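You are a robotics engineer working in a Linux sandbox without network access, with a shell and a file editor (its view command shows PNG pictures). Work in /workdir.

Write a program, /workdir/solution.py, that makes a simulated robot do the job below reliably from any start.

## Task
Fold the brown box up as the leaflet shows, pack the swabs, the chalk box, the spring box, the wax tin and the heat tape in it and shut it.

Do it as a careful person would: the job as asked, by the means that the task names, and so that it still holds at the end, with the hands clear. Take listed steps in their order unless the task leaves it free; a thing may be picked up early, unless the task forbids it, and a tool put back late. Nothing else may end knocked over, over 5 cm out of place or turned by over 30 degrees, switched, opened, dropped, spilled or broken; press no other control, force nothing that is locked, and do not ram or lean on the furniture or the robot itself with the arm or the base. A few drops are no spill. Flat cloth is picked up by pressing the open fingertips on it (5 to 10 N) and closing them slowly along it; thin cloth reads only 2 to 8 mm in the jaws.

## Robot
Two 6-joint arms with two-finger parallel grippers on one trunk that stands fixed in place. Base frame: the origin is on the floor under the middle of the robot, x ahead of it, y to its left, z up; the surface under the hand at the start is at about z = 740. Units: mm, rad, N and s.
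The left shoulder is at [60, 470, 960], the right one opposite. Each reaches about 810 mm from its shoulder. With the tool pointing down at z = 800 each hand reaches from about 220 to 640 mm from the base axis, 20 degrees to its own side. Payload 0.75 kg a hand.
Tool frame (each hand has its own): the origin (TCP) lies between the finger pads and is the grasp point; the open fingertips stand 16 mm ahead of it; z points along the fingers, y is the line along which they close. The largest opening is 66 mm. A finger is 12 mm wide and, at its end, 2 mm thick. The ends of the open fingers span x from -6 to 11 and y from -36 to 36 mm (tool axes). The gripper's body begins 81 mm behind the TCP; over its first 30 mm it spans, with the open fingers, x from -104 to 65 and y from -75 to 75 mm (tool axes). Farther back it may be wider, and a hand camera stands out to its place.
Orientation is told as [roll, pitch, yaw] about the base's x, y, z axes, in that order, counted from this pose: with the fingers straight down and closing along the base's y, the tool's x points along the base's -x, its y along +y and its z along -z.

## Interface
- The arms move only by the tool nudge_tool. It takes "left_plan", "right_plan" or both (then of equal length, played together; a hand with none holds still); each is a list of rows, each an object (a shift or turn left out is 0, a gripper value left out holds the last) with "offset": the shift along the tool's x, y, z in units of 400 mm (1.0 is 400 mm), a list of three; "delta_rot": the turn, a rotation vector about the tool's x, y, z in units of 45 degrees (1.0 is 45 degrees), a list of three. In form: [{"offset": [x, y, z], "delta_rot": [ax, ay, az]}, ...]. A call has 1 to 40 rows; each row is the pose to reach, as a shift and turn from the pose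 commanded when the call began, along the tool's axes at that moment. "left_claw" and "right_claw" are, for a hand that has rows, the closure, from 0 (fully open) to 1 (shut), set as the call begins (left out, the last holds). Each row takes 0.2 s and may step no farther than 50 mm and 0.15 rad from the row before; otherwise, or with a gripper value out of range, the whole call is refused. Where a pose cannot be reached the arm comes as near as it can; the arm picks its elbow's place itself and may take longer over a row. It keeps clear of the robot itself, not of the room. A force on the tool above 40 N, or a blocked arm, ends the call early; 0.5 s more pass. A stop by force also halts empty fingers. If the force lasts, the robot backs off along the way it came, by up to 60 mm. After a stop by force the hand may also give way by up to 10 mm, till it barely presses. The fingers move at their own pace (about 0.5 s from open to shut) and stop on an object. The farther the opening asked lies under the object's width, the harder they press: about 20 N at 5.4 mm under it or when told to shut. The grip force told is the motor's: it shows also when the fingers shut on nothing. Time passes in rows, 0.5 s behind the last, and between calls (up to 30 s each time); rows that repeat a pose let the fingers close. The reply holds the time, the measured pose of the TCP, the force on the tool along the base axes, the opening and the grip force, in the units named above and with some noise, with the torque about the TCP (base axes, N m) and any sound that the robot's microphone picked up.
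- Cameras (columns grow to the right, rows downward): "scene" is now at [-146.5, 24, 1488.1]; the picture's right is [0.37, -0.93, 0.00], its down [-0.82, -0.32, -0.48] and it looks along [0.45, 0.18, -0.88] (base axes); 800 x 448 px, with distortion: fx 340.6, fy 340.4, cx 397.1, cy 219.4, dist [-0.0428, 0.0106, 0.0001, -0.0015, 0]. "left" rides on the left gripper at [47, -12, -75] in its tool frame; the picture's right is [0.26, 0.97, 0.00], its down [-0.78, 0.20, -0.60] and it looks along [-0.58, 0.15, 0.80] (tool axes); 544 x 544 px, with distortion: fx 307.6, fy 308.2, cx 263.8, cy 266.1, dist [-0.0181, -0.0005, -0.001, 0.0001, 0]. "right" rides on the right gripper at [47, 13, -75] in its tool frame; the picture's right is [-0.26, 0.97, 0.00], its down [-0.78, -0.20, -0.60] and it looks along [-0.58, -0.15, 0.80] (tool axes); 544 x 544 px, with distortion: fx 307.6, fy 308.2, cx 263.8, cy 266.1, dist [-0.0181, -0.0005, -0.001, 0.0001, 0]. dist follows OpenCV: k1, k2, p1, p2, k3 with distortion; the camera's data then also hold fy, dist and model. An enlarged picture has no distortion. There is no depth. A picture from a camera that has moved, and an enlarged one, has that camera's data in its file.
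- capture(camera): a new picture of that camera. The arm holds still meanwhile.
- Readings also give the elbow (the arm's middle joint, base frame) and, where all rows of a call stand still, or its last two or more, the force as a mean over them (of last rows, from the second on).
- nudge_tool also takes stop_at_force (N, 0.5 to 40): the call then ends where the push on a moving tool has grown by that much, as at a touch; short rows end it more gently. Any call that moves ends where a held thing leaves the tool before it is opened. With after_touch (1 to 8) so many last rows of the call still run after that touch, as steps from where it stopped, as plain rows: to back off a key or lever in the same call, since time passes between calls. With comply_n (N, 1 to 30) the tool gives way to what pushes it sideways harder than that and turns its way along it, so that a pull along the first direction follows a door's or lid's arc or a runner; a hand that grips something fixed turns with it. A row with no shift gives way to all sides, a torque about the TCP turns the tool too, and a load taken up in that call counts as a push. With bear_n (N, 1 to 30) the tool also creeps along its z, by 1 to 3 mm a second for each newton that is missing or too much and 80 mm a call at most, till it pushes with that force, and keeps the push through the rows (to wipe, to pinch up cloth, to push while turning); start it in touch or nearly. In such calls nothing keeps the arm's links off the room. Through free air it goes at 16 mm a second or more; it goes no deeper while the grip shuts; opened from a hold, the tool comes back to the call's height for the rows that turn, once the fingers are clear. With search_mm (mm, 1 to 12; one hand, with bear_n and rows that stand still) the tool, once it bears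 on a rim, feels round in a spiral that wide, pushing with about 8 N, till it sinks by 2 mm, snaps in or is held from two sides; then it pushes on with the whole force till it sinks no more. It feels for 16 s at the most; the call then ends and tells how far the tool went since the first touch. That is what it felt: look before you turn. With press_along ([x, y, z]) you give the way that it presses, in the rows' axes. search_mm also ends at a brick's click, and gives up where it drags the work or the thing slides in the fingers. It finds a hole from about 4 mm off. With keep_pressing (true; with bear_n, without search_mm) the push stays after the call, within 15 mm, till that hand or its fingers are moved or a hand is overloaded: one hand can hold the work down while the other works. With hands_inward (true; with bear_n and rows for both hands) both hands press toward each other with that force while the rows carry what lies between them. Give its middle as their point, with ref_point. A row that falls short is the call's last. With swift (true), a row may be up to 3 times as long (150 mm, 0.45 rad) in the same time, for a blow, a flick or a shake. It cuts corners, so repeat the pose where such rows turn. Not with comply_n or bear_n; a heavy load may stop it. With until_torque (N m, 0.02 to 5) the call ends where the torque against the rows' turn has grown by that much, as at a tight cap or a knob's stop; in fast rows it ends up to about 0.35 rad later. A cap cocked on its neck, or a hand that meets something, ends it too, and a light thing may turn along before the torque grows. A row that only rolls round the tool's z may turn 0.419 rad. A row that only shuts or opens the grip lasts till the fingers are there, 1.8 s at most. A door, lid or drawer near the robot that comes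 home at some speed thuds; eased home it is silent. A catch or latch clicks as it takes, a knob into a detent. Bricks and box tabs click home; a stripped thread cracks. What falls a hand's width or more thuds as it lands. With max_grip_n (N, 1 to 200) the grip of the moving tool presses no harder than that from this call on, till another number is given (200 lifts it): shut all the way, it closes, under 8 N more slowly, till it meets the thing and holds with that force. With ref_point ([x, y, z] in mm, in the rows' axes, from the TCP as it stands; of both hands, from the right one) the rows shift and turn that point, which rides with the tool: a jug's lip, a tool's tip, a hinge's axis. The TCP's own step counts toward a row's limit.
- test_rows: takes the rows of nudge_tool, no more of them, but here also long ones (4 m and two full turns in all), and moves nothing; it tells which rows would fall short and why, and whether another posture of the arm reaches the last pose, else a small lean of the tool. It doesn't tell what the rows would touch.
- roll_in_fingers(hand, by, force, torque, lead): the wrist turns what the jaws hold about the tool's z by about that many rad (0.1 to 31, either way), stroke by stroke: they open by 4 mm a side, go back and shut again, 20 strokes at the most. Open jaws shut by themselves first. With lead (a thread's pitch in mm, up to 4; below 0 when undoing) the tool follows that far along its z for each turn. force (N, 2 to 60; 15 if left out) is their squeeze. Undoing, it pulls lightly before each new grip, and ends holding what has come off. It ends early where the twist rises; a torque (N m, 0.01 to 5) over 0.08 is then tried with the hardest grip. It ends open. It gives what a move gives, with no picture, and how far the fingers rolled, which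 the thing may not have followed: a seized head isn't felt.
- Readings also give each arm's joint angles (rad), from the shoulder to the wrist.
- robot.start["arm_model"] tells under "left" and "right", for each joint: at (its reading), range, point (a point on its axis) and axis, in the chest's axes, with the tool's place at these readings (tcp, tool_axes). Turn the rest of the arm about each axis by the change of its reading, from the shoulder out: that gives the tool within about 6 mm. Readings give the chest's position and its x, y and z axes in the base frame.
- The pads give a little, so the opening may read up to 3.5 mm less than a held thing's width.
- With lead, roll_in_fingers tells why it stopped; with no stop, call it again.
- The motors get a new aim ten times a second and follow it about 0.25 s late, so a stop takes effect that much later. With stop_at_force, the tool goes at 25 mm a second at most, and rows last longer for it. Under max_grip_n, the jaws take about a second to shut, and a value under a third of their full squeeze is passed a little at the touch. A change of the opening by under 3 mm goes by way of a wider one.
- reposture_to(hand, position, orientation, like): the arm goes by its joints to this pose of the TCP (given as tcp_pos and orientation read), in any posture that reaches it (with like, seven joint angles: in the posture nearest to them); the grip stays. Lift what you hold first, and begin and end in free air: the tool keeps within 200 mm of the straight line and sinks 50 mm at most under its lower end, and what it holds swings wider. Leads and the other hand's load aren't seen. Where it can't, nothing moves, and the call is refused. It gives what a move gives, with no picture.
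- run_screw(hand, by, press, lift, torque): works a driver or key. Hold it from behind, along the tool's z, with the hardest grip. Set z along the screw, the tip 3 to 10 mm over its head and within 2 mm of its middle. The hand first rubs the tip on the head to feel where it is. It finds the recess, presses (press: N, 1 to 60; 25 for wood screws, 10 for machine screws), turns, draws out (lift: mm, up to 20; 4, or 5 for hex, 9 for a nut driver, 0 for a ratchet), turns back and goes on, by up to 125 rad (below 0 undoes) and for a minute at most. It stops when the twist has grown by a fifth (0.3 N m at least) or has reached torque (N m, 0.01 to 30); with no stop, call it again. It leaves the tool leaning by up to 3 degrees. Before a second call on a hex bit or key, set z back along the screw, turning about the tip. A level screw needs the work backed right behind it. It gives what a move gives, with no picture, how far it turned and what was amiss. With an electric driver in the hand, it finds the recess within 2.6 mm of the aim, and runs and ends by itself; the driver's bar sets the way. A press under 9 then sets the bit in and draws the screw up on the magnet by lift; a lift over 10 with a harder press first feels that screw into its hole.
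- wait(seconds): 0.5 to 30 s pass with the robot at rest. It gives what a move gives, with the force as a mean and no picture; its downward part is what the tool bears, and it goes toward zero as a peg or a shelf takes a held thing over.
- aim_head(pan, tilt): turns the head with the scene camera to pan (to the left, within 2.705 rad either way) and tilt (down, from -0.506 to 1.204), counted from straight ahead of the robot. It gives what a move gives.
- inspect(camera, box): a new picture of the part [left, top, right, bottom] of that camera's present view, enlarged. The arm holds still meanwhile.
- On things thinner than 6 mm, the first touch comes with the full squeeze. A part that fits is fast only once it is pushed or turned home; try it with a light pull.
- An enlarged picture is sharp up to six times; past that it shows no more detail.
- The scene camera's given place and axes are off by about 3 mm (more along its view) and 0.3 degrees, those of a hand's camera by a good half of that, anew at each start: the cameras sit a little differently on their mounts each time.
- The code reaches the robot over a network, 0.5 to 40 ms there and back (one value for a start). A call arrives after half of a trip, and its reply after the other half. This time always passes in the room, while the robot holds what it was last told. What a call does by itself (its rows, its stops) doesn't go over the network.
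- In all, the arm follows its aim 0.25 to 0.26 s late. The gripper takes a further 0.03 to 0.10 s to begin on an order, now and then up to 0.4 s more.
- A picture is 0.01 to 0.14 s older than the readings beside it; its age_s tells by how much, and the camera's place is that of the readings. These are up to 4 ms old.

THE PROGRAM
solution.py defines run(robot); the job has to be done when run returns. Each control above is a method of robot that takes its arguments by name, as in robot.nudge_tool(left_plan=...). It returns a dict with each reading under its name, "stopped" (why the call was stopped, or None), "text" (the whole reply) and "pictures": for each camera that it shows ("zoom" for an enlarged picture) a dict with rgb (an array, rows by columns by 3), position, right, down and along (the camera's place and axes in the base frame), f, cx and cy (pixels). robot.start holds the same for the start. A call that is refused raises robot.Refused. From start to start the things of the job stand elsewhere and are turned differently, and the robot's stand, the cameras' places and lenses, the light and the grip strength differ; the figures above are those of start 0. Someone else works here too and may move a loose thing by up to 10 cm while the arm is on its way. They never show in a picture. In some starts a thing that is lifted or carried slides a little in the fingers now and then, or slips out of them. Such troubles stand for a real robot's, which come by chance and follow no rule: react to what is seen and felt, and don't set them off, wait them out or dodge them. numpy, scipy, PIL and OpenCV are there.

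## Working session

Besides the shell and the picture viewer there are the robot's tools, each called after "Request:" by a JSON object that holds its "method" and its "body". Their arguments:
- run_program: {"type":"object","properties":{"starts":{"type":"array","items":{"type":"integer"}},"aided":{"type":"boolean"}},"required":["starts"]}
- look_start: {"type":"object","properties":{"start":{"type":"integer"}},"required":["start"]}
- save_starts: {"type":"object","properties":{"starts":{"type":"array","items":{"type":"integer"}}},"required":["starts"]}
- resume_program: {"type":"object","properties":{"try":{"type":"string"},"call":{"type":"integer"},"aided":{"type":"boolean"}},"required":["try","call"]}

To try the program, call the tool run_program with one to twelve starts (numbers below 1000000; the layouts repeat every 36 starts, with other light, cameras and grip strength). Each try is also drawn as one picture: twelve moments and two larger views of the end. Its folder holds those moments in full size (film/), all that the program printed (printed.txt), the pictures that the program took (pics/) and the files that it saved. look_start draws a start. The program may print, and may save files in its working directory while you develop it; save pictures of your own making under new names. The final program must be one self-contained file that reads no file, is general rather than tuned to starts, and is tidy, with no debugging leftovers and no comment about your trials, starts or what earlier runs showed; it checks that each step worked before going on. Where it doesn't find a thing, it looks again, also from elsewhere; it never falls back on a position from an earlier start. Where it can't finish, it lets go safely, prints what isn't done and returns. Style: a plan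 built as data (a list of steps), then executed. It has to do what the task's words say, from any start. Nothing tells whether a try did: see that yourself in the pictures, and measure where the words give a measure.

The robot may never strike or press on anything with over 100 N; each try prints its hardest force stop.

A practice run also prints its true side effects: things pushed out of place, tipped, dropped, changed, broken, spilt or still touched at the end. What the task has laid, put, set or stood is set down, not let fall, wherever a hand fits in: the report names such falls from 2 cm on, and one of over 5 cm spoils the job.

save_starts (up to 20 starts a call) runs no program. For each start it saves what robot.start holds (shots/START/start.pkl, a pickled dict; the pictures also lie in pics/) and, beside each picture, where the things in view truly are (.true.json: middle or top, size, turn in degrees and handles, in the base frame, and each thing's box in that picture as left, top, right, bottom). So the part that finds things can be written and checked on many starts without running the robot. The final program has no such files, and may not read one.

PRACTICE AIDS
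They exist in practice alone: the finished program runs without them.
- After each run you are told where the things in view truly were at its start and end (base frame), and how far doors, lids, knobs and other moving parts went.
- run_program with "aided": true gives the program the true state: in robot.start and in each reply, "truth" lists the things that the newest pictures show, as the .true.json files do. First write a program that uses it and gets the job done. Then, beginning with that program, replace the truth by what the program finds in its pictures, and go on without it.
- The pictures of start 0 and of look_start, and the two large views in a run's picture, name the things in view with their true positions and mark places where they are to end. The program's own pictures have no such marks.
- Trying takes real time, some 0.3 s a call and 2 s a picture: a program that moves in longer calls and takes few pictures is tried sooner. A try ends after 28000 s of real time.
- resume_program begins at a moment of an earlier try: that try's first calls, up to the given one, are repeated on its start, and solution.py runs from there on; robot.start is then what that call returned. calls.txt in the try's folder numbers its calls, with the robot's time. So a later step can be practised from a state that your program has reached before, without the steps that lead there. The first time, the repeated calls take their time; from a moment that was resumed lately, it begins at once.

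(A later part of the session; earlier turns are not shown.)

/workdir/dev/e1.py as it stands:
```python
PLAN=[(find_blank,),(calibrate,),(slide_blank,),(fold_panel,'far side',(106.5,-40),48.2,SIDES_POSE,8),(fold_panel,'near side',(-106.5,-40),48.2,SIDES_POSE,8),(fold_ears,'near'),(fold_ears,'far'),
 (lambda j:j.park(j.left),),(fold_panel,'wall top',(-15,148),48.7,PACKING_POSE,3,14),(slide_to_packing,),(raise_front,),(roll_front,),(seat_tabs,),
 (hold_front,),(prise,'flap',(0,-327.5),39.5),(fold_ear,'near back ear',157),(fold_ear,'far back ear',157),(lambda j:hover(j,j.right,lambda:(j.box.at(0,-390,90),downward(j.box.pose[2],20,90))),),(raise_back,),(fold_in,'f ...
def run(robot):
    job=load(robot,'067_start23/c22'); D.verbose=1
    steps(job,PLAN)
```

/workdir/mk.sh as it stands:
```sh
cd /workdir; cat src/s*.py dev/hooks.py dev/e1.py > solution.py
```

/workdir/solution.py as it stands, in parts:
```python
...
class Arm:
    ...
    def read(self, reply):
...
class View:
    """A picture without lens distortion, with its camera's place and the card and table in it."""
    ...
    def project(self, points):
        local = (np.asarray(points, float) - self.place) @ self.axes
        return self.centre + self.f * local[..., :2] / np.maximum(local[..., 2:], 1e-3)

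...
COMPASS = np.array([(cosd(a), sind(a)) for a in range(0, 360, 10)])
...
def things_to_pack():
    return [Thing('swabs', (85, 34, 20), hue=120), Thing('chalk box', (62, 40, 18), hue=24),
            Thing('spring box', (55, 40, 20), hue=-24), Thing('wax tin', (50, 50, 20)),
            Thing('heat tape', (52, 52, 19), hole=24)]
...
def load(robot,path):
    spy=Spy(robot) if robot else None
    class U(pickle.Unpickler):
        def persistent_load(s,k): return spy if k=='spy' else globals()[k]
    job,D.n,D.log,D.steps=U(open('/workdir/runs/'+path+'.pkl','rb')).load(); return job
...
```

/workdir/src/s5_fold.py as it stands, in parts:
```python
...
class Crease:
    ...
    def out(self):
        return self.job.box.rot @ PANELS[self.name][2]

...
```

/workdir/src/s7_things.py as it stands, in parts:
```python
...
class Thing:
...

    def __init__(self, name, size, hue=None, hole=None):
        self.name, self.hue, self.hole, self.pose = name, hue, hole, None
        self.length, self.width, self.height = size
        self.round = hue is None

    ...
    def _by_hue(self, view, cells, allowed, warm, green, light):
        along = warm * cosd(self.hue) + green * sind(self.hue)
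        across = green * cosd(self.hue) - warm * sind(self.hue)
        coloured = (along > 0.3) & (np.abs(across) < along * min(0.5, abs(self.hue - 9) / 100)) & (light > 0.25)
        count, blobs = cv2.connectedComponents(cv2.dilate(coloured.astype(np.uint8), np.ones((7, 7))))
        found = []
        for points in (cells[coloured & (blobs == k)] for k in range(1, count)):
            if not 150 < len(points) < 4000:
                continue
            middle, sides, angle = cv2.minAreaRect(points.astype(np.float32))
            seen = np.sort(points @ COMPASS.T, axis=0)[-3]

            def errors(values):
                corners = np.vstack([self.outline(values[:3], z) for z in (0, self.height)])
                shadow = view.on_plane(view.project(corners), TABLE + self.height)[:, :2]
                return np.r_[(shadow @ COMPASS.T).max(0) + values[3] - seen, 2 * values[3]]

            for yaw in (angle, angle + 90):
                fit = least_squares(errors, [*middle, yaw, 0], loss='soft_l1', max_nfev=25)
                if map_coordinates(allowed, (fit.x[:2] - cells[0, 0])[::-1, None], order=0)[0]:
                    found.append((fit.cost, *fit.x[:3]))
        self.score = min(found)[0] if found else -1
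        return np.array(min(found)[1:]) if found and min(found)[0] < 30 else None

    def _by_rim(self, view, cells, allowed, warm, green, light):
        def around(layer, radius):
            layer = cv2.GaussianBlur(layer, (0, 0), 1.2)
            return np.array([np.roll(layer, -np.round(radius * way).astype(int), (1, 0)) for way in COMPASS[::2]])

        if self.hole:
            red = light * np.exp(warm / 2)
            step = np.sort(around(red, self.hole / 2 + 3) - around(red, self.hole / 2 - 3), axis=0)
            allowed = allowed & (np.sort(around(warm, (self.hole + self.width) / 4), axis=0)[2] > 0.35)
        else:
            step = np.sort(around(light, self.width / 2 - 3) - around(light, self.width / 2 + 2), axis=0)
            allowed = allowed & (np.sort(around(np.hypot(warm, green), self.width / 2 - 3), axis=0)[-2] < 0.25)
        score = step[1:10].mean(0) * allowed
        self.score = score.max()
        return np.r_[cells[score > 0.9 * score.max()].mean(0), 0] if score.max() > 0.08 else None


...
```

View /tmp/it.png

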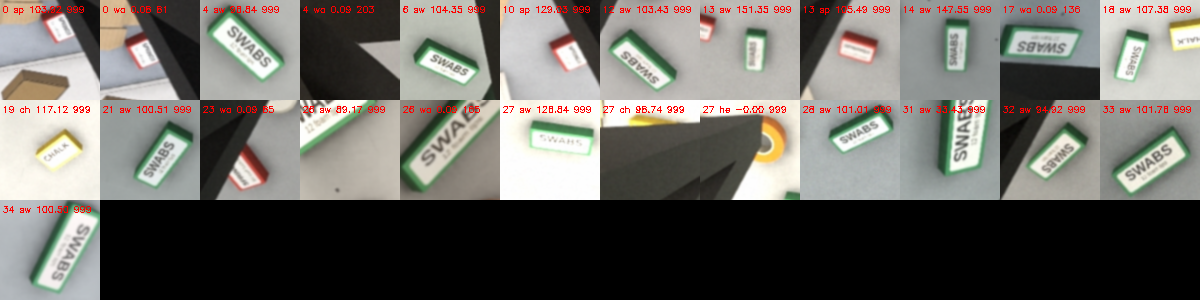

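```bash
cd /workdir && cat > /tmp/a.py <<'E'
import sys,time; sys.path.insert(0,'/workdir')
exec(open('/workdir/solution.py').read())
import json
np.set_printoptions(precision=2)
res={}; sizes={}
for s in range(36):
    S=pickle.load(open(f'/workdir/shots/{s}/start.pkl','rb')); T={t['name']:t for t in json.load(open(f'/workdir/shots/{s}/pics/000_scene.true.json'))['things']}
    for cam in('left','right'):
        v=View(S['pictures'][cam],cam)
        h=np.degrees(np.arctan2(v.green,v.warm)); c=np.hypot(v.green,v.warm)
        m=v.card&(v.light>.5)
        if m.sum()>5000: res.setdefault('card',[]).append(np.r_[np.percentile(h[m],[10,50,90]),np.median(c[m])])
        for th in things_to_pack():
            if th.name not in T or th.name=='wax tin': continue
            t=T[th.name]; sizes.setdefault(th.name,set()).add(tuple(t['size']))
            p=v.project(np.array(t['centre'])+np.c_[COMPASS*55,COMPASS[:,0]*0]).astype(np.int32)
            m=(cv2.fillConvexPoly(np.zeros(h.shape,np.uint8),p,1)>0)&(c>.25)&(v.light>.35)
            if m.sum()>400 and (p>0).all() and (p<544).all(): res.setdefault(th.name,[]).append(np.r_[np.percentile(h[m],[10,50,90]),np.median(c[m])])
for k,r in res.items(): print(k,sizes.get(k),*np.percentile(r,[5,50,95],axis=0))
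E
python3 /tmp/a.py
```

```text
card None [1.93 6.64 7.33 0.36] [6.83 7.66 8.39 0.39] [7.75 8.66 9.63 0.46]
chalk box {(62.0, 40.0, 18.0)} [11.9  17.61 19.54  0.51] [16.56 19.42 20.8   0.68] [19.03 21.5  25.78  0.81]
heat tape {(52.0, 52.0, 19.0)} [-5.05 -1.85 -0.06  0.51] [-2.68  3.65  6.68  0.87] [ 0.3   7.74 10.66  1.11]
swabs {(85.0, 34.0, 20.0)} [103.18 107.57 110.56   0.33] [107.75 110.62 112.61   0.38] [121.69 123.4  128.43   0.44]
spring box {(55.0, 40.0, 20.0)} [-29.79 -24.8  -23.35   0.49] [-23.67 -21.83 -20.25   0.62] [-22.02 -17.71  16.44   0.77]
```

```bash
cd /workdir && python3 - <<'E'
s=open('src/s7_things.py').read()
i=s.index("        along = warm * cosd"); j=s.index("        count, blobs")
s=s[:i]+'''        hue = np.degrees(np.arctan2(green, warm))
        coloured = (np.hypot(warm, green) > 0.2) & (hue > self.hues[0]) & (hue < self.hues[1]) & (light > 0.25)
'''+s[j:]
s=s.replace("hue=None","hues=None").replace("self.hue, self.hole, self.pose = name, hue,","self.hues, self.hole, self.pose = name, hues,").replace("hue is None","hues is None")
s=s.replace("hue=120","hues=(90, 150)").replace("hue=24","hues=(14.5, 45)").replace("hue=-24","hues=(-45, -10)").replace("> 0.08 else","> 0.11 else")
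open('src/s7_things.py','w').write(s)
E
sh mk.sh; python3 dev/t3.py
```

```text
swabs vis 28.0 found 26 score [ 4.79  6.22  9.26 16.96 25.87] false 0 none [ 36.01  47.74  67.83 154.29 156.61 183.19]
chalk box vis 28.0 found 27 score [ 2.7   3.51  6.24 17.81 22.48] false 0 none [ 32.69  74.18  78.31 130.2  138.01 173.8 ]
spring box vis 21.0 found 19 score [ 3.5   3.93  7.41  9.99 20.24] false 0 none [ 30.7   36.02  42.94 134.99 140.61 163.36]
wax tin vis 26.0 found 26 score [0.12 0.18 0.33 0.47 0.52] false 0 none [0.   0.01 0.02 0.09 0.09 0.09]
heat tape vis 28.0 found 27 score [0.39 0.66 0.74 0.8  0.85] false 0 none [0.01 0.01 0.01 0.03 0.03 0.03]
34.51765704154968
```

View /tmp/it.png

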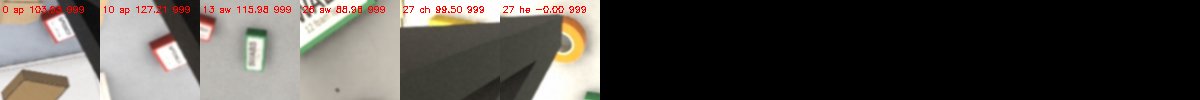

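```bash
cd /workdir && cat > /tmp/a.py <<'E'
import numpy as np,sys
from scipy.optimize import minimize
S=[(85,34,0),(62,40,0),(55,40,0),(50,50,1),(52,52,1)]
C=np.array([(np.cos(a),np.sin(a)) for a in np.radians(np.arange(0,360,15))])
def R(a): a=np.radians(a); return np.array([[np.cos(a),-np.sin(a)],[np.sin(a),np.cos(a)]])
def sd(P,k,p):
    q=(P-p[:2])@R(p[2]); l,w,r=S[k]
    if r: return (np.hypot(*q.T)-w/2).min()
    d=np.abs(q)-(l/2,w/2); return (np.hypot(*np.maximum(d,0).T)+np.minimum(d.max(1),0)).min()
def fing(w,h):
    return np.array([(sx*(5+h*np.tan(np.radians(22+15))),sy*(w/2+5+t*(2+h*.445/.85))) for sx in(-1,0,1) for sy in(-1,1) for t in(0,1)])
def cons(v):
    P=v[:15].reshape(5,3); c=[]; e=[]
    for k,p in enumerate(P):
        l,w,r=S[k]; o=((C if r else np.clip(1.6*C,-1,1))*(l/2,w/2))@R(p[2]).T+p[:2]
        c+=[95-np.abs(o[:,0]).max(),o[:,1].min()+84,74-o[:,1].max()]
        f=fing(w,43)@R(p[2]).T+p[:2]; c+=[105-np.abs(f[:,0]).max(),88-f[:,1].max(),np.maximum(f[:,1]+92,np.minimum(45-np.abs(f[:,0]),f[:,1]+110)).min()]
        f=fing(w,15)@R(p[2]).T+p[:2]
        for j in range(k): c+=[sd(o,j,P[j])-2,sd(f,j,P[j])+2]
        wr=np.array([372-60,-42-470])+p[:2]-80*R(p[2])[:,0]; e.append(583-np.hypot(*wr))
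    return np.r_[np.array(c)-v[15],e]
rng=np.random.default_rng(int(sys.argv[1])); out=[]
for it in range(110):
    v=np.r_[np.c_[rng.uniform(-60,60,(5,2)),rng.choice([-90,-60,-30,0],5)].ravel(),0]
    r=minimize(lambda v:-v[15],v,constraints={'type':'ineq','fun':cons},method='SLSQP',options={'maxiter':70})
    if cons(r.x).min()>-.5: out.append(r.x)
np.set_printoptions(precision=0,suppress=True,linewidth=200)
for v in sorted(out,key=lambda v:-v[15])[:5]: print('%.1f'%v[15],*v[:15].reshape(5,3))
E
OMP_NUM_THREADS=1 timeout 500 python3 /tmp/a.py 1 & OMP_NUM_THREADS=1 timeout 500 python3 /tmp/a.py 2; wait
```

```text
4.5 [ 40.  -8. -28.] [-11. -49. -90.] [-58.  32.  -3.] [ 46.  45. -90.] [-63. -32.  -0.]
1.9 [-15.  40.  -0.] [ 42. -28. -64.] [66. 37.  0.] [ -22.   -6. -110.] [-44. -56. -96.]
0.7 [-50.  -8.  -2.] [-15.  42. -90.] [-53. -55. -92.] [ 37. -34. -91.] [33. 29. -4.]
-1.0 [ 27. -28. -15.] [-50.  10. -22.] [-38. -49. -44.] [ 8. 32. -2.] [   8.   32. -114.]
-1.0 [ 58.  32. -92.] [-62.  20.   3.] [-45. -45. -90.] [  4.  -7. -69.] [ 4. -7. -8.]
4.9 [ 53.  25. -90.] [ 10. -48. -89.] [-50. -38.  -8.] [ -6.  15. -90.] [-63.  28.  -0.]
4.8 [-46.  -7.   6.] [ 39. -42. -61.] [ 31.  28. -66.] [-30. -54. -98.] [-43.  43. -92.]
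-0.3 [-29. -55. -16.] [-63.   1.  -3.] [ 35. -33. -65.] [-12.  34.   0.] [ 50.  26. -90.]
-1.1 [22. 42.  0.] [ -47.   13. -145.] [  2. -57. -88.] [ 40.  -6. -52.] [-45. -44. -32.]
-1.7 [ 36. -26. -15.] [-45.  22. -62.] [-53. -49. -90.] [  5. -61. -85.] [17. 34.  0.]
```

```bash
cd /workdir && python3 - <<'E'
s=open('/tmp/a.py').read()
s=s.replace("sx*(5+h*np.tan(np.radians(22+15)))","(sx*5+h*np.tan(np.radians({-1:-37,0:-11,1:15}[sx]*(1-.4*t))))")
s=s.replace("np.c_[rng.uniform(-60,60,(5,2)),","np.c_[rng.permutation([[(0,0),(52,40),(52,-45),(-52,40),(-52,-45)],[(-55,30),(0,30),(55,30),(-40,-45),(35,-45)],[(-45,45),(-45,-5),(-45,-55),(45,35),(40,-35)]][it%3])+rng.normal(0,5,(5,2)),")
open('/tmp/a.py','w').write(s)
E
OMP_NUM_THREADS=1 timeout 550 python3 /tmp/a.py 1 & OMP_NUM_THREADS=1 timeout 550 python3 /tmp/a.py 2; wait
```

```text
6.7 [ 42. -40. -34.] [-44.  12. -75.] [  10.   36. -102.] [-39. -52. -68.] [62. 19.  7.]
6.6 [-45.  27.  40.] [-36. -41. -44.] [  7.   1. -50.] [ 48. -45. -53.] [60. 26.  1.]
6.6 [ 44.  27. -37.] [-50. -39. -38.] [ 47. -44. -59.] [ -7.  -5. -93.] [-43.  41. -90.]
6.5 [-37. -38. -24.] [ 47. -41. -49.] [-61.  32.   0.] [ 2. 21. -2.] [63. 25. 11.]
6.4 [-32. -45. -23.] [ -50.   30. -137.] [  5.   0. -50.] [ 50. -42. -48.] [ 41.  42. -95.]
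7.5 [ -6.  22. -81.] [56. 31.  1.] [-46. -49. -90.] [ 36. -48. -75.] [-60.  25.   0.]
7.4 [-43. -39. -33.] [ 52.  30. -47.] [ 50. -43. -51.] [ -2.  -4. -88.] [-42.  41. -90.]
6.9 [-30.  27. -39.] [ 48.  31. -69.] [ 47. -41. -74.] [ -63.  -11. -153.] [-19. -51. -81.]
6.7 [-30.  23. -52.] [ 36.  31. -67.] [-61. -36.  -0.] [ 58. -31. -35.] [  1. -50. -33.]
6.7 [-44. -39.  -5.] [ 41. -40. -59.] [60. 30. -2.] [ -1.  22. -22.] [ -61.   22. -151.]
```

```bash
cd /workdir && grep -n -E "raise_front|roll_front|slide_to|track|seat|!!" runs/061_start23/printed.txt runs/064_start23/printed.txt | cut -d: -f3- | cut -c1-190 | head -60; grep -E "stroke|track" runs/059_start23/printed.txt | tail -32 | grep track | cut -c1-200
```

```text
275 451 track [ 400.  -267.5    2.5] wt=21(0) ns=90(1) nfe=88(2) nbe=82(2) fs=93(0) ffe=88(2) fbe=82(2) [451  12] [91 32] | B406,-268,742,2 t0 
278 460 slide_to_packing+7 r e [ 12.  -18.7  -0.1] z5.7 w 65.9 F [ -6 -11  23] B407,-99,741,5 t0 nS=88 fS=88 fB=71
279 460 track [ 401.9 -100.2    5.4] wt=21(1) ns=90(2) nfe=88(2) nbe=82(2) fs=93(1) ffe=88(2) fbe=82(2) [390   5] | B407,-99,741,5 t0 
282 464 track [402.  -99.9   5.4] wt=21(1) ns=90(2) nfe=88(2) nbe=82(2) fs=93(0) ffe=88(2) fbe=82(2) [388   5] [57  4] | B407,-98,741,5 t0 
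283 467 raise_front+6 l e [-1.6  1.3 -0.9] z5.5 w 0.0 F [-6  5  6] B407,-98,741,5 t0 
284 468 raise_front+6 l e [ 0.2 -0.  -0. ] z6.4 w 0.0 F [-7  5  5] B407,-98,741,5 t0 
285 470 raise_front+7 l e [-4.6  1.9 -1. ] z5.4 w 0.0 F [-11  16   8] B407,-98,741,5 t0 WT=15
287 474 raise_front+9 l e [-1.  -4.   4.3] z87.7 w 0.0 F [-7 10  3] B408,-97,741,5 t0 FW=89 WT=30 IW=6 nF=90 fF=90
290 479 raise_front+12 l e [ 1.1 -1.   2.7] z61.2 w 0.0 F [  8 -10  -7] B407,-97,741,5 t0 FW=48 WT=19 IW=2 nF=87
292 479 track [402.2 -98.2   5.4] fw=47(1) wt=21(1) ns=90(2) nfe=88(2) nbe=82(2) fs=93(1) ffe=88(2) fbe=82(2) [354   2] [18  0] | B407,-97,741,5 t0 
293 481 roll_front+5 l e [ 1.4 -0.6  2.9] z64.1 w 65.9 F [ 8 -9 -7] B407,-97,741,5 t0 
294 482 roll_front+5 l e [0.7 1.3 0.5] z61.7 w 65.9 F [-3  2  3] B407,-96,741,5 t0 
295 485 roll_front+6 l e [2.3 0.1 2.8] z83.0 w 65.5 F [-10  12   2] B407,-96,741,5 t0 FW=90 WT=26 IW=4 nF=90 fF=90
297 488 roll_front+8 l e [ 2.5 -0.4  4.3] z48.4 w 65.5 F [-10  14   7] B407,-96,741,5 t0 WT=79 IW=17
299 490 roll_front+11 l e [ 2.5 -0.7  3.5] z27.4 w 65.9 F [-5  5  8] B407,-96,741,5 t0 WT=88 IW=52
301 492 roll_front+13 l e [ 1.5 -1.2  5.8] z20.9 w 65.9 F [-7  1  8] B404,-88,741,5 t0 FW=89 IW=73
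303 493 roll_front+15 l e [0.5 1.6 5.3] z20.4 w 65.9 F [  2 -15  10] B403,-85,741,5 t0 nB=72
305 494 roll_front+17 l e [ 4.8 -3.  14.9] z30.1 w 65.9 F [-2  3  4] B403,-85,741,5 t0 FW=84 WT=75 IW=54
293 481 roll_front+5 l e [ 0.9 -0.6  3. ] z64.3 w 65.9 F [ 7 -6 -5] B407,-97,741,5 t0 nS=88 fS=88 FW=48 WT=19 fF=88 nB=74 fB=71
294 482 roll_front+5 l e [ 0.3 -0.3  2.8] z64.0 w 65.9 F [ 2 -2  4] B407,-96,741,5 t0 
295 483 roll_front+5 l e [-0.2  1.7 -1.2] z60.0 w 65.9 F [-7  7  2] B407,-96,741,5 t0 
296 486 roll_front+6 l e [-2.1  1.3 -1.1] z79.1 w 65.5 F [-10  13   2] B407,-96,741,5 t0 FW=90 WT=27 IW=4 nF=90 fF=90
297 489 roll_front+7 l e [-0.5 -0.4  1.8] z45.9 w 65.9 F [-9 14  8] B407,-96,741,5 t0 WT=82 IW=18
298 491 roll_front+9 l e [-3.6  0.4 -5. ] z9.3 w 65.9 F [-7  8  8] B406,-94,741,6 t0 WT=88 IW=74
299 492 roll_front+10 l e [-8.7  0.4 -5.4] z8.9 w 8.2 F [-7  9  7] B400,-80,741,6 t0 WT=70 IW=111
301 497 seat_tabs+8 r e [-0.7  1.   0.7] z100.7 w 0.0 F [ 4  9 -4] B399,-81,742,5 t0 
304 499 track [394.7 -82.5   4.9] fw=90(1) wt=70(2) iw=110(2) ns=90(2) nfe=88(2) nbe=82(2) fs=93(1) ffe=88(2) fbe=82(2) [235  38] [50  8] | B399,-81,742,5 t0 
305 501 seat_tabs+10 r e [1.  0.8 1. ] z59.0 w 0.0 F [0 2 5] B399,-81,742,5 t0 
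306 502 seat_tabs+10 r e [-0.   0.9 -0.9] z57.1 w 0.0 F [-1 -2  2] B400,-81,742,5 t0 
307 504 seat_tabs+10 r e [-0.4  0.3  0.6] z53.6 w 0.0 F [ 1  7 22] B400,-81,742,5 t0 
!! 309 None ['heard: click, click']
309 504 seat_tabs+12 l e [-7.7 -0.6 -5.1] z9.1 w 9.0 F [0 0 5] B400,-81,742,5 t0 WT=80 IW=100
310 506 seat_tabs+13 l e [-2.2  1.5 -4.7] z9.6 w 65.9 F [0 2 1] B400,-81,742,5 t0 IW=98
314 510 seat_tabs+17 r e [-1.   0.  -1.3] z98.7 w 0.0 F [ 5 12 -4] B398,-85,742,5 t0 
241 403 track [ 408.7 -233.7    2.1] wt=4(1) ns=90(2) nfe=88(2) nbe=82(2) fs=93(1) ffe=88(2) fbe=82(1) [320  13] [167   1] | B414,-233,742,2 t0 
251 416 track [ 406.8 -240.9    2.3] wt=5(1) ns=90(2) nfe=88(2) nbe=82(2) fs=93(0) ffe=88(2) fbe=82(2) [341  11] [145   2] | B412,-240,742,2 t0 
261 429 track [ 405.3 -248.1    2.4] wt=7(1) ns=90(2) nfe=88(2) nbe=82(2) fs=93(0) ffe=88(2) fbe=82(1) [347   9] [117   3] | B410,-248,742,2 t0 
271 445 track [ 403.2 -257.4    2.9] wt=21(1) ns=90(2) nfe=88(2) nbe=82(2) fs=93(0) ffe=88(2) fbe=82(1) [347   9] [117   4] | B408,-257,742,3 t0 
```

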